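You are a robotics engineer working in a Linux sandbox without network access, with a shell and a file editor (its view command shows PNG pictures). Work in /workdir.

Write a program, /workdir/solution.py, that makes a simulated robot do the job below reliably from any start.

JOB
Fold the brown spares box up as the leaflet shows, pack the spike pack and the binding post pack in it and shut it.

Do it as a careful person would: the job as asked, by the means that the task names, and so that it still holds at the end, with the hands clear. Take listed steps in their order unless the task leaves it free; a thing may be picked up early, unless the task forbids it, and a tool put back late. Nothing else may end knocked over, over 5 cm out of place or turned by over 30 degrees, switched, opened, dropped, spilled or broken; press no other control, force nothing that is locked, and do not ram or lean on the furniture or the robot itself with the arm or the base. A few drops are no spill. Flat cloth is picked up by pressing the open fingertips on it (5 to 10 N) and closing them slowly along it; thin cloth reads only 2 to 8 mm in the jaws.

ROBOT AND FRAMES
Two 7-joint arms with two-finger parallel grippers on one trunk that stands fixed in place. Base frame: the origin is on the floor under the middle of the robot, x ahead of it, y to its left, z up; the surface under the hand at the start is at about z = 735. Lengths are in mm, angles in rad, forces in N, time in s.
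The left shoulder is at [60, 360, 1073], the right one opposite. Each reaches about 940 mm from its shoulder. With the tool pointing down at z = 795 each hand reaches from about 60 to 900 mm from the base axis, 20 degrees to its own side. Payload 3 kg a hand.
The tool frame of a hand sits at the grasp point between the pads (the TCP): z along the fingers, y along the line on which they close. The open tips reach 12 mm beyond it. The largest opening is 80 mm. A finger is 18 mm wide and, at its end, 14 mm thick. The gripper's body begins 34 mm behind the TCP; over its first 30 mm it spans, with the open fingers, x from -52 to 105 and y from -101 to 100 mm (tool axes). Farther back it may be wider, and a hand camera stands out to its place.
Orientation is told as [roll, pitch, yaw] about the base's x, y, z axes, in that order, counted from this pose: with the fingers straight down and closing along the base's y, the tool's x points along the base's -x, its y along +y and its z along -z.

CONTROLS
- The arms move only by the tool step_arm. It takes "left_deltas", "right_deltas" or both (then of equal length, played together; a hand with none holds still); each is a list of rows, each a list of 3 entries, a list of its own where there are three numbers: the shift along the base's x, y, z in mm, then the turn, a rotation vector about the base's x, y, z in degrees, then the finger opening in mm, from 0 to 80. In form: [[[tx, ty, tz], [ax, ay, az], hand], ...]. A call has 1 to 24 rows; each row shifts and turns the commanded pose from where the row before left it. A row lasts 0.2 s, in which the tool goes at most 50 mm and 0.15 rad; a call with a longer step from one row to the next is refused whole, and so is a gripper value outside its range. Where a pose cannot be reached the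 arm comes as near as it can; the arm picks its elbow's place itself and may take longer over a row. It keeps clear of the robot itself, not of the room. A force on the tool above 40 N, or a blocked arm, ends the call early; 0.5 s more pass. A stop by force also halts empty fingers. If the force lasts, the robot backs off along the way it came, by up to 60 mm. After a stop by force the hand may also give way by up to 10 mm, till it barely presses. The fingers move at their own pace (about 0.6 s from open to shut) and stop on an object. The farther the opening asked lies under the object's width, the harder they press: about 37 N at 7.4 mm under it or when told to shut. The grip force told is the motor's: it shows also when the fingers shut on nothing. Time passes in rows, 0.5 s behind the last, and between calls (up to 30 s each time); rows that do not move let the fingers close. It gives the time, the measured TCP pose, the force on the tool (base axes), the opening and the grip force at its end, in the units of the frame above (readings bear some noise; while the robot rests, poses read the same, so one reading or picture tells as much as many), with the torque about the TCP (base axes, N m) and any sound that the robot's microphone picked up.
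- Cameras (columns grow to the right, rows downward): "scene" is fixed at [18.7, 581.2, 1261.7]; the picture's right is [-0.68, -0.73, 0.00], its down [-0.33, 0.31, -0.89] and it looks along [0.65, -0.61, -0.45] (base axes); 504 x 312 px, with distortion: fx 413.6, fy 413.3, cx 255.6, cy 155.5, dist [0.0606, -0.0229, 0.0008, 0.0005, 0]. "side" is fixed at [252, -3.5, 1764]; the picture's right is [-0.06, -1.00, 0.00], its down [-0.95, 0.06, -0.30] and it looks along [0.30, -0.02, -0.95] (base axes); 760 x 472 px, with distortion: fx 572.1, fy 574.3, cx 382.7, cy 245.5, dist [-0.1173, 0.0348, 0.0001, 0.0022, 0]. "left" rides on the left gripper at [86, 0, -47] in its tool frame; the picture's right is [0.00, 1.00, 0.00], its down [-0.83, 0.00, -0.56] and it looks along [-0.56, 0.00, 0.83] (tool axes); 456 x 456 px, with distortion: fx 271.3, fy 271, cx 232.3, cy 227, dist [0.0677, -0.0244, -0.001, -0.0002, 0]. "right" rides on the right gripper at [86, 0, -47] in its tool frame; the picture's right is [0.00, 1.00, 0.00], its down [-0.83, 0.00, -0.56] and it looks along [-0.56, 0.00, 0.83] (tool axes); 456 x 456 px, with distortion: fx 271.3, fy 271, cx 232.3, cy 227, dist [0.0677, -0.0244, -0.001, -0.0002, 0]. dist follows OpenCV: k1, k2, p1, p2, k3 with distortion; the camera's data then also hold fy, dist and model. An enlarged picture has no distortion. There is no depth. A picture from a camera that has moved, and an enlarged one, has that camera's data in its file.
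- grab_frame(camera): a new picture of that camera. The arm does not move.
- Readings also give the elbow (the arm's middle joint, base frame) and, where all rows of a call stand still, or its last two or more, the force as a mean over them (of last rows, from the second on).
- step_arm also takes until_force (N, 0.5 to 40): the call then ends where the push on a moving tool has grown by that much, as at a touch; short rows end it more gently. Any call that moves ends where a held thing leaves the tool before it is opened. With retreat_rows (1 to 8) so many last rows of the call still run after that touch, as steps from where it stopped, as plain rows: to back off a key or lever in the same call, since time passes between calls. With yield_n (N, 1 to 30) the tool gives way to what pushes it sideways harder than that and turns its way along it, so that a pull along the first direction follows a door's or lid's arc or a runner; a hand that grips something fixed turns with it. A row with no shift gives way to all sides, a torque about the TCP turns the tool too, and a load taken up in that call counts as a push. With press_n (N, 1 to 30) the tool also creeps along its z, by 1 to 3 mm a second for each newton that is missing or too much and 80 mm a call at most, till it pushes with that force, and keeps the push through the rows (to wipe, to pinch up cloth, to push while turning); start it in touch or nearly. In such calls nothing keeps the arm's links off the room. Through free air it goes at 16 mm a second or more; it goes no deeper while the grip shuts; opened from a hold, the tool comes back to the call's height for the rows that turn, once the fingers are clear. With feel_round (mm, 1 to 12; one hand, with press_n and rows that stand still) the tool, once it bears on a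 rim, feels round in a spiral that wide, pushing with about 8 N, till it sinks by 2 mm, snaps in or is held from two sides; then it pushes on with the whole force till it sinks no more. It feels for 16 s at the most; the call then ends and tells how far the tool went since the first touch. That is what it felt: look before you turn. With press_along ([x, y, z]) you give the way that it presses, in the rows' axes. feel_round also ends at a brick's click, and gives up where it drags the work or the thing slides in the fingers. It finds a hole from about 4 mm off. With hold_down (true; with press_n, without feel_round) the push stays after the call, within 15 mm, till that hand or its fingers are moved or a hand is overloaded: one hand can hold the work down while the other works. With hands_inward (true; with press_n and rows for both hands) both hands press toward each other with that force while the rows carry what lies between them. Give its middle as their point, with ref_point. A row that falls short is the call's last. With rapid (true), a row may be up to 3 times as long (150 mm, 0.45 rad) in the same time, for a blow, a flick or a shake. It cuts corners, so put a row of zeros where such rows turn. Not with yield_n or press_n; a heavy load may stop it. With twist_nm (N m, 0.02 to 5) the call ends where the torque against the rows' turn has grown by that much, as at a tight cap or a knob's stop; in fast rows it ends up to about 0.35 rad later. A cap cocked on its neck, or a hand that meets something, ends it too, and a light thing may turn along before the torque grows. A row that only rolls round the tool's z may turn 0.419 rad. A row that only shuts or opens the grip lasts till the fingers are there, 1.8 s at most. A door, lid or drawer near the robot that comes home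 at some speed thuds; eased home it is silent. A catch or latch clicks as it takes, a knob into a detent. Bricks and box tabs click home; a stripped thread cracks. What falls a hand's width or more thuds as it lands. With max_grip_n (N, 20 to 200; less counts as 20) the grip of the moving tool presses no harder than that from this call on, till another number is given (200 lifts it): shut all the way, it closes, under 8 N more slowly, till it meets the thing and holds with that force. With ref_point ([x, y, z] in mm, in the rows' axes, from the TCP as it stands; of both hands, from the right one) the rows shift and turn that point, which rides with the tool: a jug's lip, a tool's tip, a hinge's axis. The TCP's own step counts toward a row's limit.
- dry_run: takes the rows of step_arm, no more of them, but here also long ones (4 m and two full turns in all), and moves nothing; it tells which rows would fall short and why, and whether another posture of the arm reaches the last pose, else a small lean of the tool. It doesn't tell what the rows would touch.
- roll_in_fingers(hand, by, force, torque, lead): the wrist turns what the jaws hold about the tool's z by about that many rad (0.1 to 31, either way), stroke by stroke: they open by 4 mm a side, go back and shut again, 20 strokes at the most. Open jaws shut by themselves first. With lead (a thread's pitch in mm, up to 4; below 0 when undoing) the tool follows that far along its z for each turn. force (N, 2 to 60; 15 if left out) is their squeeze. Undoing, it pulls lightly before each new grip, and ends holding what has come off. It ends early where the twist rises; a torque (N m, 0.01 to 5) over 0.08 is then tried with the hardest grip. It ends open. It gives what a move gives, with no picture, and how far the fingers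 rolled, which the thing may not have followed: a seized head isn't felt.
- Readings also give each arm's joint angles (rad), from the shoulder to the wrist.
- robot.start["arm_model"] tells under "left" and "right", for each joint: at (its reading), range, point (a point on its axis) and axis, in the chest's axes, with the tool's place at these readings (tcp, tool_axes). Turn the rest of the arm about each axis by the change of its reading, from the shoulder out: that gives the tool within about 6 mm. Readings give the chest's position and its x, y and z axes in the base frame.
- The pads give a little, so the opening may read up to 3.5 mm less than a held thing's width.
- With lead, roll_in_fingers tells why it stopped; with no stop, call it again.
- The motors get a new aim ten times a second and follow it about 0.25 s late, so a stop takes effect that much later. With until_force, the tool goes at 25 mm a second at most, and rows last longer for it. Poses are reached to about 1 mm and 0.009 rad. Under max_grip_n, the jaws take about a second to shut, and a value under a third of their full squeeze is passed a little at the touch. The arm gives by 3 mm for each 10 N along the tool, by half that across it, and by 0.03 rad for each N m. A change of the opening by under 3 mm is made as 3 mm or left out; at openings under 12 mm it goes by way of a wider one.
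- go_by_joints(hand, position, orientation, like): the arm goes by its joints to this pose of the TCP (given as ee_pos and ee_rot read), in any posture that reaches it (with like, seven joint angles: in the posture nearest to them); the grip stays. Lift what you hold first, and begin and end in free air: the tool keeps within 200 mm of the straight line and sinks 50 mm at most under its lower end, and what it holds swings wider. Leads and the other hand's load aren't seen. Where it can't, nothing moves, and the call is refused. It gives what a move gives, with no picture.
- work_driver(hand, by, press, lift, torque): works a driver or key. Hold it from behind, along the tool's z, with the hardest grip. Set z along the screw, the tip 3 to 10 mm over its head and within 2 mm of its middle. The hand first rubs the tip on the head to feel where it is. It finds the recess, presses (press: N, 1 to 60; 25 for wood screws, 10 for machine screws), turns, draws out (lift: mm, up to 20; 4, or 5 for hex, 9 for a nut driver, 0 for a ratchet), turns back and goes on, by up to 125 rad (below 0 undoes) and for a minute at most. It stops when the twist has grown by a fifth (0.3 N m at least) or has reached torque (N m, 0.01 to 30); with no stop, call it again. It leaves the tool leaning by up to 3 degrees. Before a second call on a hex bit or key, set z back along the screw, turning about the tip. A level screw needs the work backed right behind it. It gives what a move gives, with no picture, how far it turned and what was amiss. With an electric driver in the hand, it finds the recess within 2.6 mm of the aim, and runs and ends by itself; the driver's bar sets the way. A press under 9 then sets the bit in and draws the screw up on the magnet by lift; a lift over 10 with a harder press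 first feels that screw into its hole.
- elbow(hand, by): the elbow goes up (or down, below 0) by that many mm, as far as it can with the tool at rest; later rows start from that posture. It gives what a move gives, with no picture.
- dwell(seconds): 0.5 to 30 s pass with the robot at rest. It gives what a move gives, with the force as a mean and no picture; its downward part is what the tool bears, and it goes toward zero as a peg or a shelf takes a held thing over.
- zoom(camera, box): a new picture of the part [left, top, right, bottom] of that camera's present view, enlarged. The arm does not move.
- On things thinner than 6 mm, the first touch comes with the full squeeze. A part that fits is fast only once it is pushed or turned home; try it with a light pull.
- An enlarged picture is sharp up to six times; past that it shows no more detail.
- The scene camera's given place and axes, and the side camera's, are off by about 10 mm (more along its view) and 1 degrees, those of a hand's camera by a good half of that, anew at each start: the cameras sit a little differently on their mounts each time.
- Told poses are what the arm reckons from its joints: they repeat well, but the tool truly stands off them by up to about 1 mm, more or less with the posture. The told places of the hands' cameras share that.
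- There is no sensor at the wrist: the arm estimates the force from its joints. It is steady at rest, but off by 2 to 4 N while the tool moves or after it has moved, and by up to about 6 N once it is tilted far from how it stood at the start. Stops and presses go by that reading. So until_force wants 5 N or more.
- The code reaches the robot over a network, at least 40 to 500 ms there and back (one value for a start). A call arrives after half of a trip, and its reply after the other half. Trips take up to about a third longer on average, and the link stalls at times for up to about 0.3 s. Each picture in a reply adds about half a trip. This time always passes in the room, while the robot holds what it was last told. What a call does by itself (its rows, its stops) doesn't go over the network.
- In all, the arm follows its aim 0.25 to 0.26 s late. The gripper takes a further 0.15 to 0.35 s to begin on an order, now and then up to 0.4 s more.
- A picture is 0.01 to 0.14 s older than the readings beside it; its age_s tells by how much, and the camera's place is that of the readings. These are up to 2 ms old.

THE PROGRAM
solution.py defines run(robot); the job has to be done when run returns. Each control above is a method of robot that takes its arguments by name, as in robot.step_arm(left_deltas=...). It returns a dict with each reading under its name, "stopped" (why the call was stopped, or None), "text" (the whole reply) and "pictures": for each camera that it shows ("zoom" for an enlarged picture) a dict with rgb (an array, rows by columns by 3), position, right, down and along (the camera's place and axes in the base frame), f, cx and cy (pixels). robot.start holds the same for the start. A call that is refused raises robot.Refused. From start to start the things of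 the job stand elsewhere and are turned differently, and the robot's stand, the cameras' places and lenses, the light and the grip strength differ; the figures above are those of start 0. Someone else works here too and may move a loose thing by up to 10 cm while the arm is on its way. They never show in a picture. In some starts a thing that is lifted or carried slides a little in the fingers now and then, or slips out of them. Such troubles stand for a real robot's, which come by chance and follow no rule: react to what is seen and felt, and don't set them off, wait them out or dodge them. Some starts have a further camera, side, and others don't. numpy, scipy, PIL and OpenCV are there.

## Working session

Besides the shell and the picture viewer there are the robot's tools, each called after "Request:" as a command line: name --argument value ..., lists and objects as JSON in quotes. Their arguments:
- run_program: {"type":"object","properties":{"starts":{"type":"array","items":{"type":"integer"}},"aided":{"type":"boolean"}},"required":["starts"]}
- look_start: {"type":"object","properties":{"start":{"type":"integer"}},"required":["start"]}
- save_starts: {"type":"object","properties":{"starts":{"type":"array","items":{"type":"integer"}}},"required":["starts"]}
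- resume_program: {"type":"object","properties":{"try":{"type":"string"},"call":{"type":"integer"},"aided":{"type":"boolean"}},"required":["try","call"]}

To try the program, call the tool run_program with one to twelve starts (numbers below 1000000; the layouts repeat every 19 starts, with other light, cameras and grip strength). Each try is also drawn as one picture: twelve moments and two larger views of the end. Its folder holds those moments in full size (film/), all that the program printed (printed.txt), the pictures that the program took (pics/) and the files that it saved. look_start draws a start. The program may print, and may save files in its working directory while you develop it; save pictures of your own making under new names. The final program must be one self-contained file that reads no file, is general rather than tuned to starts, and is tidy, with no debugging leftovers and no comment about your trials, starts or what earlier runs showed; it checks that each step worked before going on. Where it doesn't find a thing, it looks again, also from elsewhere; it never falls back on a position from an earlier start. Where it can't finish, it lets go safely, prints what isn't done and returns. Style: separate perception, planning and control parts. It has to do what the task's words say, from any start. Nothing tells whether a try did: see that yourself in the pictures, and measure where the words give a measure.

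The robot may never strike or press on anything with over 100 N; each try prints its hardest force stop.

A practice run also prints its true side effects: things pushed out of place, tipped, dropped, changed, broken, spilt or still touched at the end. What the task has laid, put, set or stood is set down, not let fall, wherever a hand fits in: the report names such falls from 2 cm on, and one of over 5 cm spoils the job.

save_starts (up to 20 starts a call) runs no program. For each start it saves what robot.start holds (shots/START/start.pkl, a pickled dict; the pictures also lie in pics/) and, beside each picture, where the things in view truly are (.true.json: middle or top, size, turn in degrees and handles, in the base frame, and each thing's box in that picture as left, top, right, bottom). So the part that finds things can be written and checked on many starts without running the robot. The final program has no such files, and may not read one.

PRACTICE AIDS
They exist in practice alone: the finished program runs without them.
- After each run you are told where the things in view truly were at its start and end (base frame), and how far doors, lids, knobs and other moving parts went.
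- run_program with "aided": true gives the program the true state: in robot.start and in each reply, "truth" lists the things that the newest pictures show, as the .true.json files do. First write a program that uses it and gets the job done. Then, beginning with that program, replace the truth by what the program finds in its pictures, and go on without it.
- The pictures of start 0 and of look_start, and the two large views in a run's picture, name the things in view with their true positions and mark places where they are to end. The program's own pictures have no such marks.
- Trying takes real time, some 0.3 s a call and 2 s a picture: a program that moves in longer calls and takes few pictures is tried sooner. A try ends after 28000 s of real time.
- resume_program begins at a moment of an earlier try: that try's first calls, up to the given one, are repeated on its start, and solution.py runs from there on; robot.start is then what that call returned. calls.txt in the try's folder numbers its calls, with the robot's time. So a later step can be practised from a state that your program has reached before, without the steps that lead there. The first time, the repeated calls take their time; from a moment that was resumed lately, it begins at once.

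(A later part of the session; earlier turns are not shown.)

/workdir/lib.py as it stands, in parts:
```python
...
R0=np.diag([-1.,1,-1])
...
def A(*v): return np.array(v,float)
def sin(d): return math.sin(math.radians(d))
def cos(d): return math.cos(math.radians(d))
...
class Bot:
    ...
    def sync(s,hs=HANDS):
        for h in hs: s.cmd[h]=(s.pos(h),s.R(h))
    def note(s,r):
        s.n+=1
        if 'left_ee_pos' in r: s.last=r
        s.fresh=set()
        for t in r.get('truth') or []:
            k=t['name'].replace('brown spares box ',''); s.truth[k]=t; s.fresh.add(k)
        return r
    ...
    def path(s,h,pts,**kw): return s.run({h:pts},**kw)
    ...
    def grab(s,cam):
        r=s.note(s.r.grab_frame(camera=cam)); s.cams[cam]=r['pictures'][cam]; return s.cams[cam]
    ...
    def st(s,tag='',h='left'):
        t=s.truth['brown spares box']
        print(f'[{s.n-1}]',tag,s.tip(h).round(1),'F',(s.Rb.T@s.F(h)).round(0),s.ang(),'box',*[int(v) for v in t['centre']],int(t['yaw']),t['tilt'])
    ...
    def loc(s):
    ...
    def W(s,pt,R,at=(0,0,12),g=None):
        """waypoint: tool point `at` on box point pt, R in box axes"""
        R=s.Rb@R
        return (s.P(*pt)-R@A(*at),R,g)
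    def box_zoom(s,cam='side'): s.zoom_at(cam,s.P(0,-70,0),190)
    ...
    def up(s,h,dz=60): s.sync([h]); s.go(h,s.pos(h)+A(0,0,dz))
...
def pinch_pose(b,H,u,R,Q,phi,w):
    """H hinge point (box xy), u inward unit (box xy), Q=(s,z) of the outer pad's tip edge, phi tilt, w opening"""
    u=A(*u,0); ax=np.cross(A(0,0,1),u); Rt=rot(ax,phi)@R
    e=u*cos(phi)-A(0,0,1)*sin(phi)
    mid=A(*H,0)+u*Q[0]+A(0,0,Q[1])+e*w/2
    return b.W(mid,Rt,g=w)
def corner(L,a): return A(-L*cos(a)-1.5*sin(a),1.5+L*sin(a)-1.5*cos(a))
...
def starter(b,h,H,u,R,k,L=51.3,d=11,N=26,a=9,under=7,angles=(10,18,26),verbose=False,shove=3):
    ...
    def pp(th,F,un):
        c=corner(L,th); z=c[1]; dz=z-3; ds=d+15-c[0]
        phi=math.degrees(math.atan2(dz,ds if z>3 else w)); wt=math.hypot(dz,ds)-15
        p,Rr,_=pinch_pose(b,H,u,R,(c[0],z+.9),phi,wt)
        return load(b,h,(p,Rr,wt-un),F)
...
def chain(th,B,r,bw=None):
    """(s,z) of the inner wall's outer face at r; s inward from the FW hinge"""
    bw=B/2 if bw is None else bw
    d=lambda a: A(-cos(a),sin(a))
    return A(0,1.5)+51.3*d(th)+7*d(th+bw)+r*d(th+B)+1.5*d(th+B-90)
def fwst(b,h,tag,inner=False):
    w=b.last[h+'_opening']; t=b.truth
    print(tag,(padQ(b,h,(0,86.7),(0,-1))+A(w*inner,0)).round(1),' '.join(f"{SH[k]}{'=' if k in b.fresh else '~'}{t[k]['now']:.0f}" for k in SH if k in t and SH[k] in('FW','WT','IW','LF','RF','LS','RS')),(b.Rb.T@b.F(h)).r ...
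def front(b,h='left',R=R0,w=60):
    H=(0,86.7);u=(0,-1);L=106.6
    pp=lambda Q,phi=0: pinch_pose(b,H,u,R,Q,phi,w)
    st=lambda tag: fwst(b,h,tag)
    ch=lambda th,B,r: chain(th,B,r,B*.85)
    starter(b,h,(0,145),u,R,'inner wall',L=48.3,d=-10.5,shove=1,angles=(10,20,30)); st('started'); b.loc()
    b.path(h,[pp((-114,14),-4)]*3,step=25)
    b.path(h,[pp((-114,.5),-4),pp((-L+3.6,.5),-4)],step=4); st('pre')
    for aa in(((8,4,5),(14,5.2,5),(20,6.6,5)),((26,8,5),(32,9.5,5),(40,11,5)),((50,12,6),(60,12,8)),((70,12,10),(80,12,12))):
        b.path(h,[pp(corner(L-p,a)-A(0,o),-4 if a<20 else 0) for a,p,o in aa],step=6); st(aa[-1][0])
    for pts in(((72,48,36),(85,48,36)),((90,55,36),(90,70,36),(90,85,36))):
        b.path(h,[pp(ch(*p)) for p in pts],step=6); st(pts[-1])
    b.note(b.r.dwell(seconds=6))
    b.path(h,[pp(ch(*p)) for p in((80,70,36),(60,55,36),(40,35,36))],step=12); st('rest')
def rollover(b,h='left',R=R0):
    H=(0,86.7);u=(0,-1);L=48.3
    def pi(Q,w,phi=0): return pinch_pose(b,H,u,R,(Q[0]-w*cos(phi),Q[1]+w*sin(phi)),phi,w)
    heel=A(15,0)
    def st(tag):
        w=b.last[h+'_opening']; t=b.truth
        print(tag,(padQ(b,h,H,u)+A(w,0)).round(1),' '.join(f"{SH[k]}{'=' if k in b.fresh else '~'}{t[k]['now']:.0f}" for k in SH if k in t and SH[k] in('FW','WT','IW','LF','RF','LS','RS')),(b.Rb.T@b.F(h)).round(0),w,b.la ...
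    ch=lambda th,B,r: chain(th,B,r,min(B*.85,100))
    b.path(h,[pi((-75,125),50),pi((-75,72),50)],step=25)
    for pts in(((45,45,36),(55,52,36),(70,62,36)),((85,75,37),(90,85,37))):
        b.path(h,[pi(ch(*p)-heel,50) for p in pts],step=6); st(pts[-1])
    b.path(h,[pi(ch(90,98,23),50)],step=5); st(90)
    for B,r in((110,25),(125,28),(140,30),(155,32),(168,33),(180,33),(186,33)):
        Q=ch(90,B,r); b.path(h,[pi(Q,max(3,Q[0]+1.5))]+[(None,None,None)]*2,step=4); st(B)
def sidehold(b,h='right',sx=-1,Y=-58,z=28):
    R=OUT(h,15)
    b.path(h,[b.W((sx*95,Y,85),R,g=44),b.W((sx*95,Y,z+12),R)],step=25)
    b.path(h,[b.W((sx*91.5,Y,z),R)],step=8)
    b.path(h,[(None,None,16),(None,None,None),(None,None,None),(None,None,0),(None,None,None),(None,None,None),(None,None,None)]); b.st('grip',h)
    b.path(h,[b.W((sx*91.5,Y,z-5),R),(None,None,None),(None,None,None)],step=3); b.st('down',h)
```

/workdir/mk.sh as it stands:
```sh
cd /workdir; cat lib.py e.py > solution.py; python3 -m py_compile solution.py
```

```bash
cd /workdir && head -3 runs/039_start6/printed.txt; cat > e.py <<'EOF'
def run(robot):
    b=Bot(robot); b.grip['right']=80; b.grab('side'); b.loc(); h='left'
    print(b.o,b.yaw,b.truth['inner wall'])
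    for i in range(2):
        starter(b,h,(0,145),(0,-1),R0,'inner wall',L=48.3,d=-10.5+8*i,shove=1,angles=(10,20,30),verbose=True); fwst(b,h,'started')
        b.path(h,[b.W((0,190,60),R0)]); b.sync([h]); b.loc()
EOF
sh mk.sh
```

```text
started [-112.5   14.4] LS=88 LF=86 RF=88 FW=-0 WT=-0 IW=0 [-0.  0.  1.] 52.2 0.2 [595.0, -136.0, 737.0] 0
pre [-106.4    0.9] LS=88 LF=86 RF=88 FW=-0 WT=-0 IW=0 [-1.  6.  4.] 61.0 3.0 [595.0, -136.0, 737.0] 0
20 [-100.3   28.6] LS=88 LF=86 RF=88 FW=6 WT=10 IW=9 [ 1. 11.  3.] 62.5 4.6 [596.0, -137.0, 736.0] 0
```

Request:
resume_program --try "runs/037_start6" --call 96 --aided true

```text
start 6: the program ran to its end; ended at 251 s after 21 calls; force stops 0; side effects: spares box back is still touched; picture: runs/040_start6/film.png
truly, at the start (base frame, mm): brown spares box middle [590.0, -136.0, 736.0], turned 179.0 degrees; spike pack middle [610.0, 122.0, 746.0], turned -73.0 degrees; brown spares box inside top [590.0, -137.0, 738.0], turned 179.0 degrees; binding post pack middle [762.0, 206.0, 746.0], turned 168.0 degrees; oak diffuser block middle [630.0, 445.0, 760.0], turned -85.0 degrees; brown spares box right back ear middle [471.0, -246.0, 736.0], turned to 0.0 degrees (shut 90.0, open 0.0); brown spares box back wall middle [588.0, -248.0, 736.0], turned to -0.0 degrees (shut 90.0, open 0.0); brown spares box right side middle [472.0, -134.0, 736.0], turned to -0.0 degrees (shut 90.0, open 0.0); brown spares box right lid wing middle [479.0, -357.0, 736.0], turned to 0.0 degrees (shut 90.0, open 0.0); cherry diffuser block middle [755.0, 445.0, 775.0], turned -86.0 degrees; oak diffuser block middle [630.0, 525.0, 780.0], turned -90.0 degrees; brown spares box lid middle [586.0, -355.0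, 736.0], turned to 0.0 degrees (shut 90.0, open 0.0); brown spares box inner wall middle [592.0, 34.0, 736.0], turned to -0.0 degrees (shut 90.0, open 0.0); brown spares box wall top middle [592.0, 5.0, 736.0], turned to -0.0 degrees (shut 90.0, open 0.0); brown spares box right front ear middle [474.0, -21.0, 736.0], turned to -0.0 degrees (shut 90.0, open 0.0); brown spares box left back ear middle [705.0, -249.0, 736.0], turned to 0.0 degrees (shut 90.0, open 0.0)
truly, at the end (base frame, mm): brown spares box middle [595.0, -136.0, 736.0], turned 180.0 degrees; spike pack middle [610.0, 122.0, 746.0], turned -73.0 degrees; brown spares box inside top [595.0, -138.0, 738.0], turned 180.0 degrees; binding post pack middle [762.0, 206.0, 746.0], turned 168.0 degrees; brown spares box back wall middle [595.0, -248.0, 736.0], turned to -0.1 degrees (shut 90.0, open 0.0); brown spares box inner wall middle [595.0, 33.0, 738.0], turned to 0.7 degrees (shut 90.0, open 0.0); brown spares box left back ear middle [659.0, -221.0, 763.0], turned to 85.8 degrees (shut 90.0, open 0.0); brown spares box right back ear middle [532.0, -221.0, 762.0], turned to 85.9 degrees (shut 90.0, open 0.0); brown spares box wall top middle [595.0, 5.0, 737.0], turned to 0.6 degrees (shut 90.0, open 0.0); brown spares box lid middle [595.0, -355.0, 737.0], turned to 0.4 degrees (shut 90.0, open 0.0); brown spares box front wall middle [595.0, -24.0, 737.0], turned to 0.9 degrees (shut 90.0, open 0.0); brown spares box left front ear middle [658.0, -51.0, 763.0], turned to 86.1 degrees (shut 90.0, open 0.0); brown spares box right front ear middle [533.0, -52.0, 762.0], turned to 88.3 degrees (shut 90.0, open 0.0); brown spares box left lid wing middle [701.0, -359.0, 737.0], turned to 0.1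 degrees (shut 90.0, open 0.0); brown spares box right lid wing middle [488.0, -359.0, 737.0], turned to 0.1 degrees (shut 90.0, open 0.0); brown spares box left side middle [687.0, -136.0, 762.0], turned to 87.8 degrees (shut 90.0, open 0.0)
truly, parts that move: brown spares box right back ear turns from 90 (shut) to 0 (open) degrees: 0 at the start, 0 to 86 on the way, 85.9 at the end; brown spares box back wall turns from 90 (shut) to 0 (open) degrees: -0 at the start, -0.1 to -0 on the way, -0.1 at the end; brown spares box right side turns from 90 (shut) to 0 (open) degrees: -0 at the start, -0 to -0 on the way, -0 at the end; brown spares box right lid wing turns from 90 (shut) to 0 (open) degrees: 0 at the start, 0 to 0.1 on the way, 0.1 at the end; brown spares box lid turns from 90 (shut) to 0 (open) degrees: 0 at the start, 0 to 0.4 on the way, 0.4 at the end; brown spares box inner wall turns from 90 (shut) to 0 (open) degrees: -0 at the start, -0 to 12.7 on the way, 0.7 at the end; brown spares box wall top turns from 90 (shut) to 0 (open) degrees: -0 at the start, -0.3 to 11.5 on the way, 0.6 at the end; brown spares box right front ear turns from 90 (shut) to 0 (open) degrees: -0 at the start, -0 to 88.3 on the way, 88.3 at the end
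[ 594.99176792 -135.50650102  735.        ] -0.27862467964159093 {'name': 'brown spares box inner wall', 'centre': [596.0, 34.0, 737.0], 'handles': [[596.0, 51.0, 737.0]], 'moves': 'turns', 'axis': [1.0, 0.0, 0.0], 'pivot': [596.0, 9.0, 736.0], 'now': 0.3, 'shut_open': [90.0, 0.0]}
press Q -49.6 1.0 phi -3.7 F -2 21 w 38.1 g 0.3 ang 0.3 [596.0, 9.0, 737.0]
shut Q -49.7 0.8 phi -3.4 F -13 21 w 34.4 g 7.7 ang 0.3 [596.0, 9.0, 736.0]
th 10 Q -48.6 7.2 phi 5.1 F -16 22 w 34.0 g 7.7 ang 7.3 [596.0, 9.0, 736.0]
th 20 Q -41.2 11.7 phi 15.0 F -9 12 w 28.1 g 0.0 ang 0.2 [596.0, 9.0, 736.0]
th 30 Q -38.1 18.8 phi 24.3 F -10 13 w 27.8 g 0.0 ang 0.3 [596.0, 9.0, 736.0]
free Q -54.9 14.1 phi 8.3 F 0 0 w 51.4 g 0.0 ang 0.3 [595.0, 9.0, 736.0]
started [-112.2   14.1] LS=88 LF=86 RF=88 FW=-0 WT=-0 IW=0 [ 1. -0.  0.] 51.4 0.0 [595.0, -136.0, 737.0] 0
press Q -49.7 0.8 phi -2.9 F -1 18 w 45.9 g 0.4 ang 0.2 [595.0, 9.0, 736.0]
shut Q -49.8 0.8 phi -2.9 F -12 20 w 42.2 g 6.9 ang 0.2 [595.0, 9.0, 736.0]
th 10 Q -48.8 6.5 phi 4.2 F -14 19 w 41.8 g 5.4 ang 5.6 [595.0, 9.0, 737.0]
th 20 Q -47.4 14.4 phi 12.7 F -14 17 w 41.8 g 4.8 ang 9.5 [595.0, 8.0, 737.0]
th 30 Q -44.9 21.8 phi 20.9 F -15 17 w 41.4 g 10.1 ang 12.7 [595.0, 8.0, 738.0]
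free Q -54.9 14.4 phi 7.1 F 0 1 w 59.6 g 0.0 ang 0.7 [595.0, 8.0, 737.0]
started [-112.2   14.4] LS=88 LF=86 RF=88 FW=1 WT=1 IW=1 [ 0. -0.  1.] 59.6 0.0 [595.0, -136.0, 736.0] 0
```

```bash
cd /workdir && python3 - <<'EOF'
s=open('/workdir/lib.py').read()
i=s.index("    starter(b,h,(0,145)"); j=s.index("    for pts in(((72,48,36)")
s=s[:i]+'''    starter(b,h,(0,141.5),u,R,'inner wall',L=51.8,d=14,shove=1,angles=(12,24,37,50),verbose=True); st('started'); b.loc()
    b.path(h,[pp((-114,20),-3)],step=25)
    b.path(h,[pp((-114,2),-3),pp((-L+3,3),-3)],step=5); st('pre')
    for aa in(((14,5.2,9),(20,6.6,9)),((26,8,8),(32,9.5,8),(40,11,8)),((50,12,8),(60,12,9)),((70,12,10),(80,12,12))):
        b.path(h,[pp(corner(L-p,a)-A(0,o),-3 if a<20 else 0) for a,p,o in aa],step=6); st(aa[-1][0])
'''+s[j:]
open('/workdir/lib.py','w').write(s)
EOF
cat > e.py <<'EOF'
def run(robot):
    b=Bot(robot); b.grip['right']=80; b.grab('side'); b.loc()
    front(b); b.up('left',60); b.loc()
    rollover(b); h='left'
    for z in(10,5,1):
        r=b.path(h,[b.W((0,82,z),R0,g=7),(None,None,None),(None,None,None)],step=3); fwst(b,h,z,True)
    b.path('left',[(None,None,40),(None,None,None),(None,None,None)]); fwst(b,h,'open'); b.up('left',80); b.st()
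    b.path('left',[b.W((0,260,150),R0,g=62)]); b.st()
    b.box_zoom(); b.box_zoom('scene')
EOF
sh mk.sh
```

```text
(no output)
```

Request:
resume_program --try "runs/037_start6" --call 96 --aided true

```text
start 6: the program ran to its end; ended at 293 s after 42 calls; force stops 0; side effects: spares box back is still touched; picture: runs/041_start6/film.png
truly, at the start (base frame, mm): brown spares box middle [590.0, -136.0, 736.0], turned 179.0 degrees; spike pack middle [610.0, 122.0, 746.0], turned -73.0 degrees; brown spares box inside top [590.0, -137.0, 738.0], turned 179.0 degrees; binding post pack middle [762.0, 206.0, 746.0], turned 168.0 degrees; oak diffuser block middle [630.0, 445.0, 760.0], turned -85.0 degrees; brown spares box right back ear middle [471.0, -246.0, 736.0], turned to 0.0 degrees (shut 90.0, open 0.0); brown spares box back wall middle [588.0, -248.0, 736.0], turned to -0.0 degrees (shut 90.0, open 0.0); brown spares box right side middle [472.0, -134.0, 736.0], turned to -0.0 degrees (shut 90.0, open 0.0); brown spares box right lid wing middle [479.0, -357.0, 736.0], turned to 0.0 degrees (shut 90.0, open 0.0); cherry diffuser block middle [755.0, 445.0, 775.0], turned -86.0 degrees; oak diffuser block middle [630.0, 525.0, 780.0], turned -90.0 degrees; brown spares box lid middle [586.0, -355.0, 736.0], turned to 0.0 degrees (shut 90.0, open 0.0); brown spares box inner wall middle [592.0, 34.0, 736.0], turned to -0.0 degrees (shut 90.0, open 0.0); brown spares box wall top middle [592.0, 5.0, 736.0], turned to -0.0 degrees (shut 90.0, open 0.0); brown spares box right front ear middle [474.0, -21.0, 736.0], turned to -0.0 degrees (shut 90.0, open 0.0); brown spares box left back ear middle [705.0, -249.0, 736.0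], turned to 0.0 degrees (shut 90.0, open 0.0)
truly, at the end (base frame, mm): brown spares box middle [596.0, -137.0, 736.0], turned 180.0 degrees; spike pack middle [610.0, 122.0, 746.0], turned -73.0 degrees; brown spares box inside top [596.0, -139.0, 738.0], turned 180.0 degrees; binding post pack middle [762.0, 206.0, 746.0], turned 168.0 degrees; brown spares box back wall middle [596.0, -250.0, 736.0], turned to -0.1 degrees (shut 90.0, open 0.0); brown spares box left back ear middle [660.0, -223.0, 763.0], turned to 85.7 degrees (shut 90.0, open 0.0); brown spares box right back ear middle [532.0, -222.0, 762.0], turned to 85.8 degrees (shut 90.0, open 0.0); brown spares box lid middle [595.0, -357.0, 737.0], turned to 0.5 degrees (shut 90.0, open 0.0); brown spares box left lid wing middle [702.0, -360.0, 737.0], turned to 0.1 degrees (shut 90.0, open 0.0); brown spares box right lid wing middle [488.0, -359.0, 737.0], turned to 0.1 degrees (shut 90.0, open 0.0); brown spares box left side middle [689.0, -138.0, 762.0], turned to 87.8 degrees (shut 90.0, open 0.0); brown spares box right side middle [504.0, -137.0, 762.0], turned to 89.5 degrees (shut 90.0, open 0.0); brown spares box inner wall middle [597.0, 25.0, 754.0], turned to 44.4 degrees (shut 90.0, open 0.0); brown spares box lid flap middle [595.0, -459.0, 738.0], turned to -0.0 degrees (shut 90.0, open 0.0); brown spares box wall top middle [597.0, 4.0, 737.0], turned to -1.3 degrees (shut 90.0, open 0.0); brown spares box front wall middle [597.0, -25.0, 737.0], turned to 0.1 degrees (shut 90.0, open 0.0)
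truly, parts that move: brown spares box right back ear turns from 90 (shut) to 0 (open) degrees: 0 at the start, 0 to 86 on the way, 85.8 at the end; brown spares box back wall turns from 90 (shut) to 0 (open) degrees: -0 at the start, -0.1 to 3.3 on the way, -0.1 at the end; brown spares box right side turns from 90 (shut) to 0 (open) degrees: -0 at the start, -0 to 89.5 on the way, 89.5 at the end; brown spares box right lid wing turns from 90 (shut) to 0 (open) degrees: 0 at the start, 0 to 0.1 on the way, 0.1 at the end; brown spares box lid turns from 90 (shut) to 0 (open) degrees: 0 at the start, 0 to 0.5 on the way, 0.5 at the end; brown spares box inner wall turns from 90 (shut) to 0 (open) degrees: -0 at the start, -0 to 64.9 on the way, 44.4 at the end; brown spares box wall top turns from 90 (shut) to 0 (open) degrees: -0 at the start, -1.3 to 14.7 on the way, -1.3 at the end; brown spares box right front ear turns from 90 (shut) to 0 (open) degrees: -0 at the start, -0 to 88.3 on the way, 88.2 at the end
 RF=88 FW=0 WT=-0 IW=10 [0. 5. 3.] 61.0 2.3 [596.0, -138.0, 736.0] 0
20 [-97.7  25.4] LS=88 LF=86 RF=88 FW=2 WT=10 IW=26 [-0.  7.  3.] 61.0 3.3 [596.0, -138.0, 736.0] 0
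40 [-75.7  53.3] LS=88 LF=86 RF=88 FW=13 WT=15 IW=41 [-0.  4.  2.] 60.7 2.6 [596.0, -138.0, 736.0] 0
60 [-49.6  72.9] LS=88 LF=86 RF=88 FW=15 WT=15 IW=65 [-2.  4.  1.] 60.3 1.9 [596.0, -138.0, 742.0] 3
80 [-16.8  81.3] LS=88 RS=90 LF=86 RF=88 FW=-1 WT=-1 IW=44 [-0. -0.  1.] 59.6 0.0 [596.0, -138.0, 737.0] 0
(85, 48, 36) [24.3 85.1] LS=88 RS=90 LF=86 RF=88 FW=-1 WT=-1 IW~44 [ 2. -0.  2.] 59.6 0.0 [596.0, -138.0, 737.0] 0
(90, 85, 36) [42.9 58.3] LS=88 RS=90 LF=86 RF=88 FW=-1 WT=-1 IW~44 [1. 0. 1.] 59.6 0.0 [596.0, -138.0, 737.0] 0
rest [-52.   74.6] LS~88 RS=90 LF=86 RF=88 FW=-1 WT=-1 IW=44 [ 1. -1.  1.] 59.6 0.1 [596.0, -138.0, 737.0] 0
(70, 62, 36) [-6.4 82.7] LS=88 RS~90 LF=86 RF=88 FW=-1 WT=-1 IW=44 [ 0. -0.  1.] 49.6 0.1 [596.0, -138.0, 737.0] 0
(90, 85, 37) [28.  59.3] LS=88 RS=90 LF=86 RF=88 FW=-1 WT=-1 IW=44 [-1. -0.  1.] 49.6 0.2 [596.0, -138.0, 737.0] 0
90 [29.6 51.4] LS=88 RS=90 LF=86 RF=88 FW=-1 WT=-1 IW=44 [-0.  0.  1.] 49.6 0.1 [596.0, -138.0, 737.0] 0
110 [30.9 44.7] LS=88 RS=90 LF=86 RF=88 FW=-1 WT=-1 IW=44 [-1.  0.  2.] 32.6 0.1 [596.0, -138.0, 737.0] 0
125 [31.  36.7] LS=88 RS=90 LF=86 RF=88 FW=-1 WT=-1 IW=44 [-1. -1.  0.] 32.6 0.2 [596.0, -138.0, 737.0] 0
140 [27.1 29.6] LS=88 RS=90 LF=86 RF=88 FW=-1 WT=-1 IW=44 [-1. -1.  2.] 28.5 0.1 [596.0, -138.0, 737.0] 0
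155 [22.1 23.3] LS=88 RS=90 LF=86 RF=88 FW=-1 WT=-1 IW=44 [-0. -1.  1.] 23.7 0.1 [596.0, -138.0, 737.0] 0
168 [14.9 19.3] LS=88 RS=90 LF=86 RF=88 FW=-1 WT=-1 IW=44 [-0. -1.  1.] 16.6 0.0 [596.0, -137.0, 737.0] 0
180 [ 8. 19.] LS=88 RS=90 LF=86 RF=88 FW=-1 WT=-1 IW=44 [-0. -0.  1.] 9.2 0.1 [596.0, -137.0, 737.0] 0
186 [ 5.2 18.7] LS=88 RS=90 LF=86 RF=88 FW=-1 WT=-1 IW=44 [-0. -0.  1.] 6.3 0.0 [596.0, -137.0, 737.0] 0
10 [7.6 9.4] LS=88 RS=90 LF=86 RF=88 FW=-1 WT=-1 IW=44 [-1.  1.  1.] 6.3 0.1 [596.0, -137.0, 737.0] 0
5 [7.4 4.9] LS=88 RS=90 LF=86 RF=88 FW=-1 WT=-1 IW=44 [0. 1. 1.] 6.3 0.1 [596.0, -137.0, 737.0] 0
1 [7.5 3. ] LS=88 RS=90 LF=86 RF=88 FW=0 WT=-1 IW=44 [-1.  1.  7.] 6.3 0.1 [596.0, -137.0, 736.0] 0
open [-15.7   3.4] LS=88 RS=90 LF=86 RF=88 FW=0 WT=-1 IW=44 [1. 0. 1.] 40.3 0.0 [596.0, -137.0, 736.0] 0
[38]  [ 0.5 82.4 80.5] F [0. 0. 1.] LB=86 RB=86 IW=44 RF=88 LF=86 LS=88 RS=90 box 596 -137 736 180 0
[39]  [ -1.  260.5 147.7] F [ 2. -1.  1.] LB=86 RB=86 IW=44 RF~88 LF~86 LS=88 RS=90 box 596 -137 736 180 0
```

```bash
cd /workdir && head -14 runs/041_start6/printed.txt | cut -c1-200
```

```text
press Q -52.8 0.5 phi -2.0 F -3 21 w 66.2 g 0.5 ang 0.1 [596.0, 9.0, 736.0]
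shut Q -52.6 0.5 phi -2.0 F -13 21 w 64.8 g 12.1 ang 0.0 [596.0, 9.0, 736.0]
th 12 Q -51.8 8.3 phi 4.8 F -14 16 w 63.6 g 10.9 ang 4.8 [596.0, 9.0, 737.0]
th 24 Q -49.3 18.6 phi 12.9 F -16 17 w 61.4 g 9.0 ang 10.5 [596.0, 8.0, 738.0]
th 37 Q -44.0 28.3 phi 21.6 F -18 17 w 58.1 g 6.1 ang 17.9 [596.0, 8.0, 738.0]
th 50 Q -30.7 34.0 phi 30.6 F -10 11 w 48.8 g 0.0 ang 10.1 [596.0, 6.0, 736.0]
free Q -55.9 22.0 phi 11.4 F -1 1 w 79.5 g 0.1 ang 10.1 [596.0, 6.0, 737.0]
started [-109.7   22. ] LS=88 LF=86 RF=88 FW=-0 WT=0 IW=10 [0. 1. 1.] 79.5 0.1 [596.0, -138.0, 736.0] 0
pre [-105.8    2.1] LS=88 LF=86 RF=88 FW=0 WT=-0 IW=10 [0. 5. 3.] 61.0 2.3 [596.0, -138.0, 736.0] 0
20 [-97.7  25.4] LS=88 LF=86 RF=88 FW=2 WT=10 IW=26 [-0.  7.  3.] 61.0 3.3 [596.0, -138.0, 736.0] 0
40 [-75.7  53.3] LS=88 LF=86 RF=88 FW=13 WT=15 IW=41 [-0.  4.  2.] 60.7 2.6 [596.0, -138.0, 736.0] 0
60 [-49.6  72.9] LS=88 LF=86 RF=88 FW=15 WT=15 IW=65 [-2.  4.  1.] 60.3 1.9 [596.0, -138.0, 742.0] 3
80 [-16.8  81.3] LS=88 RS=90 LF=86 RF=88 FW=-1 WT=-1 IW=44 [-0. -0.  1.] 59.6 0.0 [596.0, -138.0, 737.0] 0
(85, 48, 36) [24.3 85.1] LS=88 RS=90 LF=86 RF=88 FW=-1 WT=-1 IW~44 [ 2. -0.  2.] 59.6 0.0 [596.0, -138.0, 737.0] 0
```

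```bash
cd /workdir && python3 - <<'EOF'
s=open('/workdir/lib.py').read()
i=s.index("def front(b"); j=s.index("def rollover")
s=s[:i]+'''def front(b,h='left',R=R0,w=70):
    u=(0,-1);L=106.6
    def pp(Q,phi=0,X=0): return pinch_pose(b,(X,86.7),u,R,Q,phi,w)
    st=lambda tag: fwst(b,h,tag)
    ch=lambda th,B,r: chain(th,B,r,B*.5)
    def ramp(th,B,t,o,X=0):
        a=min(th+B,90-t)
        c=ch(th,B,48.3)
        return pp(c-o*A(-cos(90-t),sin(90-t)) if th+B<90-t else ch(th,B,48.3-o),-t,X)
    starter(b,h,(0,141.5),u,R,'inner wall',L=51.8,d=14,shove=1,angles=(12,24,36),verbose=True); st('started'); b.loc()
    b.path(h,[pp((-114,20),-3)],step=25)
    b.path(h,[pp((-114,1.5),-3),pp((-L+2.5,1.5),-3)],step=5); st('pre')
    for aa in(((2,20,6,9),(7,28,15,9),(13,34,24,9)),((20,38,25,9),(30,42,25,9)),((40,44,20,10,8),(52,46,10,11,16),(62,48,0,12,24))):
        b.path(h,[ramp(*a) for a in aa],step=6); st(aa[-1])
    for pts in(((72,48,36),(85,48,36)),((90,55,36),(90,70,36),(90,85,36))):
        b.path(h,[pp(ch(*p),0,24) for p in pts],step=6); st(pts[-1])
    b.note(b.r.dwell(seconds=6))
    b.path(h,[pp(ch(*p),0,24) for p in((80,70,36),(60,55,36),(40,35,36))],step=12); st('rest')
'''+s[j:]
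s=s.replace("def rollover(b,h='left',R=R0):\n    H=(0,86.7)","def rollover(b,h='left',R=R0):\n    H=(24,86.7)").replace("sx=-1,Y=-58","sx=-1,Y=-42")
open('/workdir/lib.py','w').write(s)
EOF
cat > e.py <<'EOF'
def run(robot):
    b=Bot(robot); b.grip['right']=80; b.grab('side'); b.loc()
    b.up('right',80); b.sync(['right']); b.loc(); sidehold(b); b.loc()
    front(b); b.up('left',60); b.loc()
    rollover(b); h='left'
    for z in(10,5,1,-3):
        r=b.path(h,[b.W((24,82,z),R0,g=7),(None,None,None),(None,None,None)],step=3); fwst(b,h,z,True)
    b.path('left',[(None,None,40),(None,None,None),(None,None,None)]); fwst(b,h,'open'); b.up('left',80); b.st()
    b.path('left',[b.W((0,260,150),R0,g=62)]); b.st()
    b.box_zoom(); b.box_zoom('scene')
EOF
sh mk.sh
```

```text
(no output)
```

Request:
resume_program --try "runs/037_start6" --call 96 --aided true

```text
start 6: the program ran to its end; ended at 303 s after 46 calls; force stops 3, the hardest at 41 N; side effects: spares box right side is still touched; picture: runs/042_start6/film.png
truly, at the start (base frame, mm): brown spares box middle [590.0, -136.0, 736.0], turned 179.0 degrees; spike pack middle [610.0, 122.0, 746.0], turned -73.0 degrees; brown spares box inside top [590.0, -137.0, 738.0], turned 179.0 degrees; binding post pack middle [762.0, 206.0, 746.0], turned 168.0 degrees; oak diffuser block middle [630.0, 445.0, 760.0], turned -85.0 degrees; brown spares box right back ear middle [471.0, -246.0, 736.0], turned to 0.0 degrees (shut 90.0, open 0.0); brown spares box back wall middle [588.0, -248.0, 736.0], turned to -0.0 degrees (shut 90.0, open 0.0); brown spares box right side middle [472.0, -134.0, 736.0], turned to -0.0 degrees (shut 90.0, open 0.0); brown spares box right lid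 wing middle [479.0, -357.0, 736.0], turned to 0.0 degrees (shut 90.0, open 0.0); cherry diffuser block middle [755.0, 445.0, 775.0], turned -86.0 degrees; oak diffuser block middle [630.0, 525.0, 780.0], turned -90.0 degrees; brown spares box lid middle [586.0, -355.0, 736.0], turned to 0.0 degrees (shut 90.0, open 0.0); brown spares box inner wall middle [592.0, 34.0, 736.0], turned to -0.0 degrees (shut 90.0, open 0.0); brown spares box wall top middle [592.0, 5.0, 736.0], turned to -0.0 degrees (shut 90.0, open 0.0); brown spares box right front ear middle [474.0, -21.0, 736.0], turned to -0.0 degrees (shut 90.0, open 0.0); brown spares box left back ear middle [705.0, -249.0, 736.0], turned to 0.0 degrees (shut 90.0, open 0.0)
truly, at the end (base frame, mm): brown spares box middle [599.0, -140.0, 736.0], turned 178.0 degrees; spike pack middle [610.0, 122.0, 746.0], turned -73.0 degrees; brown spares box inside top [599.0, -142.0, 738.0], turned 178.0 degrees; binding post pack middle [762.0, 206.0, 746.0], turned 168.0 degrees; brown spares box right side middle [508.0, -137.0, 762.0], turned to 89.6 degrees (shut 90.0, open 0.0); brown spares box right back ear middle [534.0, -223.0, 762.0], turned to 85.9 degrees (shut 90.0, open 0.0); brown spares box back wall middle [596.0, -252.0, 737.0], turned to 0.0 degrees (shut 90.0, open 0.0); brown spares box right front ear middle [540.0, -54.0, 762.0], turned to 88.3 degrees (shut 90.0, open 0.0); brown spares box left back ear middle [660.0, -227.0, 762.0], turned to 85.7 degrees (shut 90.0, open 0.0); brown spares box inner wall middle [602.0, -47.0, 795.0], turned to 44.8 degrees (shut 90.0, open 0.0); brown spares box front wall middle [603.0, -38.0, 757.0], turned to 52.1 degrees (shut 90.0, open 0.0); brown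 spares box right lid wing middle [486.0, -359.0, 737.0], turned to 0.7 degrees (shut 90.0, open 0.0); brown spares box wall top middle [603.0, -23.0, 780.0], turned to 56.4 degrees (shut 90.0, open 0.0); brown spares box left side middle [691.0, -143.0, 762.0], turned to 89.2 degrees (shut 90.0, open 0.0); brown spares box lid middle [592.0, -359.0, 737.0], turned to -0.0 degrees (shut 90.0, open 0.0); brown spares box left front ear middle [665.0, -57.0, 762.0], turned to 86.8 degrees (shut 90.0, open 0.0)
truly, parts that move: brown spares box right back ear turns from 90 (shut) to 0 (open) degrees: 0 at the start, 0 to 86 on the way, 85.9 at the end; brown spares box back wall turns from 90 (shut) to 0 (open) degrees: -0 at the start, -0.1 to 0.1 on the way, 0 at the end; brown spares box right side turns from 90 (shut) to 0 (open) degrees: -0 at the start, -0 to 90.6 on the way, 89.6 at the end; brown spares box right lid wing turns from 90 (shut) to 0 (open) degrees: 0 at the start, 0 to 0.7 on the way, 0.7 at the end; brown spares box lid turns from 90 (shut) to 0 (open) degrees: 0 at the start, -0.1 to 0.4 on the way, -0 at the end; brown spares box inner wall turns from 90 (shut) to 0 (open) degrees: -0 at the start, -0 to 84.5 on the way, 44.8 at the end; brown spares box wall top turns from 90 (shut) to 0 (open) degrees: -0 at the start, -0.3 to 98 on the way, 56.4 at the end; brown spares box right front ear turns from 90 (shut) to 0 (open) degrees: -0 at the start, -0 to 90.9 on the way, 88.3 at the end
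LF=86 RF=88 FW=51 WT=33 IW=6 [ 0. -1.  1.] 70.3 0.0 [598.0, -139.0, 736.0] 0
(70, 62, 36) [-6.1 83.7] LS=88 RS=90 LF=88 RF=89 FW=77 WT=41 IW=7 [1. 1. 2.] 50.3 0.1 [598.0, -139.0, 736.0] 0
(90, 85, 37) [26.9 60. ] LS=88 RS=90 LF=90 RF=90 FW=90 WT=69 IW=14 [0. 3. 4.] 49.6 0.1 [598.0, -138.0, 736.0] 0
90 [29.4 54.2] LS=89 RS=90 LF=90 RF=90 FW=90 WT=78 IW=14 [-1.  4.  5.] 50.0 0.0 [598.0, -138.0, 736.0] 0
110 [30.4 47.2] LS=89 RS=90 LF=92 RF=91 FW=90 WT=90 IW=13 [0. 2. 6.] 32.6 0.1 [598.0, -138.0, 736.0] 0
125 [30.7 40.2] LS=90 RS=90 LF=92 RF=91 FW=90 WT=98 IW=18 [-1.  3.  9.] 32.9 0.2 [598.0, -138.0, 736.0] 0
140 [26.8 33. ] LS=90 RS=90 LF=90 RF=90 FW=90 WT=98 IW=35 [-2.  3.  7.] 29.2 6.6 [598.0, -138.0, 736.0] 0
  ! stopped in row 3 (left hand): the held thing left the tool; the commanded pose is now the measured one
155 [20.4 29.7] LS=90 RS=90 LF=90 RF=90 FW=90 WT=98 IW=52 [1. 1. 2.] 22.2 5.5 [598.0, -139.0, 737.0] 0
168 [18.3 27.9] LS=90 RS=90 LF=90 RF=90 FW=90 WT=97 IW=60 [-3.  2. 17.] 18.9 9.6 [598.0, -140.0, 737.0] 0
180 [17.3 27.6] LS=90 RS=90 LF=90 RF=90 FW=90 WT=97 IW=61 [-2. -2. 19.] 18.5 21.1 [598.0, -140.0, 737.0] 0
186 [16.5 27.6] LS=90 RS=90 LF=90 RF=90 FW=89 WT=96 IW=62 [-3. -5. 17.] 18.1 20.8 [598.0, -139.0, 736.0] 0
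10 [16.6 27.6] LS=90 RS=90 LF=90 RF=90 FW=89 WT=96 IW=64 [-9.  7. 34.] 18.1 21.4 [598.0, -139.0, 736.0] 0
  ! stopped in row 2 (left hand): the force on the tool passed its limit at 41 N (the readings are from after the stop); the commanded pose is now the measured one
5 [16.2 27.2] LS=90 RS=90 LF=90 RF=90 FW=89 WT=93 IW=68 [0. 2. 5.] 17.8 20.1 [599.0, -140.0, 736.0] 0
  ! stopped in row 9 (left hand): the force on the tool passed its limit at 40 N (the readings are from after the stop); the commanded pose is now the measured one
1 [16.8 26.5] LS=90 RS=90 LF=90 RF=90 FW=89 WT=89 IW=73 [-1.  4.  5.] 17.4 19.2 [600.0, -141.0, 736.0] 0
  ! stopped in row 12 (left hand): the force on the tool passed its limit at 40 N (the readings are from after the stop); the commanded pose is now the measured one
-3 [17.5 20.1] LS=90 RS=90 LF=90 RF=90 FW=89 WT=82 IW=84 [-0.  1.  4.] 17.0 19.4 [601.0, -141.0, 737.0] 0
open [-11.2  19.9] LS=90 RS=89 LF=90 RF=89 FW=87 WT=80 IW=68 [-1. -1.  2.] 40.7 0.9 [600.0, -140.0, 736.0] 0
[42]  [29.9 78.4 99.3] F [1. 0. 1.] LB=86 RB=86 IW=45 WT=56 FW=52 RF=88 LF=87 LS=89 RS=89 box 600 -140 736 178 0
[43]  [ -0.6 260.1 149.2] F [1. 0. 1.] LB=86 RB=86 IW=45 WT=56 FW=52 RF=88 LF=87 LS=89 RS=90 box 599 -140 736 178 0
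```

```bash
cd /workdir && head -16 runs/042_start6/printed.txt | cut -c1-200
```

```text
[5] grip [-91.3 -42.4  28.8] F [-2.  1. -0.] LB=86 RB=86 RF=88 LF=86 LS=88 RS=90 box 595 -136 737 180 0
[6] down [-90.8 -42.4  28.7] F [-5.  0. 14.] LB=86 RB=86 RF=88 LF=86 LS=88 RS=91 box 595 -136 736 180 0
press Q -52.9 0.4 phi -2.0 F -3 22 w 66.2 g 0.8 ang 0.1 [596.0, 9.0, 736.0]
shut Q -53.0 0.6 phi -2.0 F -12 22 w 64.4 g 10.5 ang 0.0 [596.0, 9.0, 736.0]
th 12 Q -51.1 8.2 phi 4.6 F -12 17 w 63.6 g 9.6 ang 4.4 [597.0, 8.0, 737.0]
th 24 Q -48.6 18.1 phi 12.8 F -14 16 w 61.0 g 8.2 ang 10.2 [597.0, 7.0, 738.0]
th 36 Q -44.0 28.0 phi 20.7 F -13 16 w 59.6 g 9.2 ang 17.4 [597.0, 7.0, 738.0]
free Q -57.4 17.3 phi 7.8 F -1 2 w 79.5 g 0.0 ang 3.7 [597.0, 7.0, 737.0]
started [-111.2   17.3] LS=88 RS=90 LF=86 RF=88 FW=1 WT=1 IW=4 [0. 1. 2.] 79.5 0.0 [596.0, -137.0, 736.0] 0
pre [-106.9    1.5] LS=88 RS=90 LF=86 RF=88 FW=1 WT=1 IW=4 [0. 5. 1.] 71.0 1.5 [596.0, -137.0, 736.0] 0
(13, 34, 24, 9) [-90.2  43.7] LS=88 RS=90 LF=86 RF=88 FW=14 WT=13 IW=15 [1. 5. 3.] 71.8 2.1 [596.0, -138.0, 736.0] 0
(30, 42, 25, 9) [-64.4  70.2] LS=88 RS=90 LF=86 RF=88 FW=33 WT=18 IW=15 [-1.  3.  3.] 71.0 1.7 [597.0, -138.0, 736.0] 0
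(62, 48, 0, 12, 24) [-15.   89.6] LS=87 RS=90 LF=88 RF=88 FW=71 WT=12 IW=10 [-1.  2.  1.] 70.7 0.6 [598.0, -139.0, 736.0] 0
(85, 48, 36) [18.5 86.7] LS=87 RS=90 LF=90 RF=90 FW=90 WT=16 IW=12 [-1.  3.  2.] 71.0 1.6 [598.0, -139.0, 736.0] 0
(90, 85, 36) [40.4 66.3] LS=88 RS=89 LF=90 RF=90 FW=90 WT=58 IW=16 [1. 3. 7.] 71.0 0.6 [599.0, -140.0, 736.0] 0
rest [-54.2  74.8] LS=88 RS=90 LF=86 RF=88 FW=51 WT=33 IW=6 [ 0. -1.  1.] 70.3 0.0 [598.0, -139.0, 736.0] 0
```

```bash
cd /workdir
cat > e.py <<'EOF'
def run(robot):
    b=Bot(robot); b.grip['right']=0; b.grip['left']=33; b.loc(); h='left'
    H=(24,86.7);u=(0,-1)
    def pi(Q,w,phi=0): return pinch_pose(b,H,u,R0,(Q[0]-w*cos(phi),Q[1]+w*sin(phi)),phi,w)
    face=lambda g,r: A(6.95+r*sin(g)+1.5*cos(g),52-r*cos(g)+1.5*sin(g))
    fwst(b,h,'start',True)
    for g,r in((56,33),(47,39),(36,42),(27,42)):
        Q=face(g,r); b.path(h,[pi(Q,Q[0]+2.5)]+[(None,None,None)]*2,step=4); fwst(b,h,g,True)
    for w in(22,17,12,4):
        b.path(h,[pinch_pose(b,H,u,R0,(-1.5-max(0,10-w)*-.5,14.5),0,w)]+[(None,None,None)]*3,step=4); fwst(b,h,w,True)
    b.path('left',[(None,None,40),(None,None,None),(None,None,None)]); fwst(b,h,'open'); b.up('left',80); b.st()
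    b.path('left',[b.W((0,260,150),R0,g=62)]); b.st()
    b.box_zoom(); b.box_zoom('scene')
EOF
sh mk.sh
```

```text
(no output)
```

Request:
resume_program --try "runs/042_start6" --call 127 --aided true

```text
start 6: the program ran to its end; ended at 302 s after 15 calls; force stops 0; side effects: spares box right side is still touched; picture: runs/043_start6/film.png
truly, at the start (base frame, mm): brown spares box middle [590.0, -136.0, 736.0], turned 179.0 degrees; spike pack middle [610.0, 122.0, 746.0], turned -73.0 degrees; brown spares box inside top [590.0, -137.0, 738.0], turned 179.0 degrees; binding post pack middle [762.0, 206.0, 746.0], turned 168.0 degrees; oak diffuser block middle [630.0, 445.0, 760.0], turned -85.0 degrees; brown spares box right back ear middle [471.0, -246.0, 736.0], turned to 0.0 degrees (shut 90.0, open 0.0); brown spares box back wall middle [588.0, -248.0, 736.0], turned to -0.0 degrees (shut 90.0, open 0.0); brown spares box right side middle [472.0, -134.0, 736.0], turned to -0.0 degrees (shut 90.0, open 0.0); brown spares box right lid wing middle [479.0, -357.0, 736.0], turned to 0.0 degrees (shut 90.0, open 0.0); cherry diffuser block middle [755.0, 445.0, 775.0], turned -86.0 degrees; oak diffuser block middle [630.0, 525.0, 780.0], turned -90.0 degrees; brown spares box lid middle [586.0, -355.0, 736.0], turned to 0.0 degrees (shut 90.0, open 0.0); brown spares box inner wall middle [592.0, 34.0, 736.0], turned to -0.0 degrees (shut 90.0, open 0.0); brown spares box wall top middle [592.0, 5.0, 736.0], turned to -0.0 degrees (shut 90.0, open 0.0); brown spares box right front ear middle [474.0, -21.0, 736.0], turned to -0.0 degrees (shut 90.0, open 0.0); brown spares box left back ear middle [705.0, -249.0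, 736.0], turned to 0.0 degrees (shut 90.0, open 0.0)
truly, at the end (base frame, mm): brown spares box middle [597.0, -136.0, 737.0], turned 179.0 degrees; spike pack middle [610.0, 122.0, 746.0], turned -73.0 degrees; brown spares box inside top [597.0, -138.0, 738.0], turned 179.0 degrees; binding post pack middle [762.0, 206.0, 746.0], turned 168.0 degrees; brown spares box right side middle [505.0, -135.0, 762.0], turned to 89.8 degrees (shut 90.0, open 0.0); brown spares box right back ear middle [533.0, -221.0, 762.0], turned to 85.9 degrees (shut 90.0, open 0.0); brown spares box back wall middle [596.0, -249.0, 736.0], turned to 0.1 degrees (shut 90.0, open 0.0); brown spares box right front ear middle [536.0, -52.0, 762.0], turned to 88.3 degrees (shut 90.0, open 0.0); brown spares box left back ear middle [659.0, -223.0, 762.0], turned to 85.7 degrees (shut 90.0, open 0.0); brown spares box inner wall middle [598.0, -43.0, 795.0], turned to 45.1 degrees (shut 90.0, open 0.0); brown spares box front wall middle [598.0, -34.0, 757.0], turned to 52.1 degrees (shut 90.0, open 0.0); brown spares box right lid wing middle [488.0, -358.0, 737.0], turned to 0.4 degrees (shut 90.0, open 0.0); brown spares box wall top middle [598.0, -20.0, 781.0], turned to 56.9 degrees (shut 90.0, open 0.0); brown spares box left side middle [689.0, -138.0, 762.0], turned to 89.2 degrees (shut 90.0, open 0.0); brown spares box lid middle [594.0, -356.0, 736.0], turned to -0.0 degrees (shut 90.0, open 0.0); brown spares box left front ear middle [661.0, -52.0, 763.0], turned to 86.8 degrees (shut 90.0, open 0.0)
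truly, parts that move: brown spares box right back ear turns from 90 (shut) to 0 (open) degrees: 0 at the start, 0 to 86 on the way, 85.9 at the end; brown spares box back wall turns from 90 (shut) to 0 (open) degrees: -0 at the start, -0.1 to 0.6 on the way, 0.1 at the end; brown spares box right side turns from 90 (shut) to 0 (open) degrees: -0 at the start, -0 to 90.6 on the way, 89.8 at the end; brown spares box right lid wing turns from 90 (shut) to 0 (open) degrees: 0 at the start, 0 to 0.4 on the way, 0.4 at the end; brown spares box lid turns from 90 (shut) to 0 (open) degrees: 0 at the start, -0.1 to 0.4 on the way, -0 at the end; brown spares box inner wall turns from 90 (shut) to 0 (open) degrees: -0 at the start, -0 to 82.5 on the way, 45.1 at the end; brown spares box wall top turns from 90 (shut) to 0 (open) degrees: -0 at the start, -0.3 to 98 on the way, 56.9 at the end; brown spares box right front ear turns from 90 (shut) to 0 (open) degrees: -0 at the start, -0 to 90.9 on the way, 88.3 at the end
start [31.7 40.1] LS=90 RS=90 LF=92 RF=91 FW=90 WT=98 IW=18 [-1.  3.  9.] 32.9 0.1 [598.0, -138.0, 736.0] 0
56 [36.2 34.1] LS=90 RS=90 LF=91 RF=90 FW=90 WT=98 IW=24 [1. 1. 6.] 38.1 0.3 [598.0, -138.0, 736.0] 0
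47 [37.  25.6] LS=90 RS=90 LF=90 RF=90 FW=90 WT=98 IW=34 [-1.  1.  7.] 38.5 0.6 [598.0, -138.0, 736.0] 0
36 [32.9 18.8] LS=90 RS=90 LF=90 RF=90 FW=90 WT=98 IW=45 [-0.  2.  8.] 34.4 1.7 [598.0, -138.0, 736.0] 0
  ! stopped in row 4 (left hand): the held thing left the tool; the commanded pose is now the measured one
27 [26.9 12.5] LS=90 RS=90 LF=90 RF=90 FW=90 WT=97 IW=56 [-0.  0.  2.] 30.0 2.9 [597.0, -137.0, 737.0] 0
22 [22.  13.8] LS=90 RS=90 LF=90 RF=90 FW=89 WT=96 IW=63 [-1.  2.  1.] 24.4 9.3 [598.0, -138.0, 737.0] 0
17 [17.9 14.4] LS=90 RS=90 LF=90 RF=90 FW=89 WT=87 IW=76 [-2.  1.  2.] 20.7 12.1 [598.0, -137.0, 737.0] 0
12 [15.9 14.9] LS=90 RS=89 LF=90 RF=90 FW=89 WT=84 IW=82 [-2. -2.  3.] 19.2 18.3 [598.0, -136.0, 737.0] 1
4 [15.8 14.9] LS=90 RS=89 LF=90 RF=90 FW=89 WT=83 IW=82 [-2. -3.  3.] 19.2 17.6 [598.0, -136.0, 737.0] 1
open [-14.   15.3] LS=90 RS=90 LF=90 RF=90 FW=88 WT=81 IW=71 [ 0. -2.  1.] 40.7 0.4 [597.0, -137.0, 736.0] 0
[10]  [24.  83.1 94.4] F [-0.  0.  1.] WT=57 IW=45 FW=52 LF=87 RS=90 RB=86 RF=88 LS=89 LB=86 box 597 -137 737 179 0
[11]  [-1.000e-01  2.627e+02  1.485e+02] F [-0. -1.  1.] WT=57 IW=45 FW=52 LF=87 RS=90 RB=86 RF=88 LS=89 LB=86 box 597 -136 737 179 0
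```

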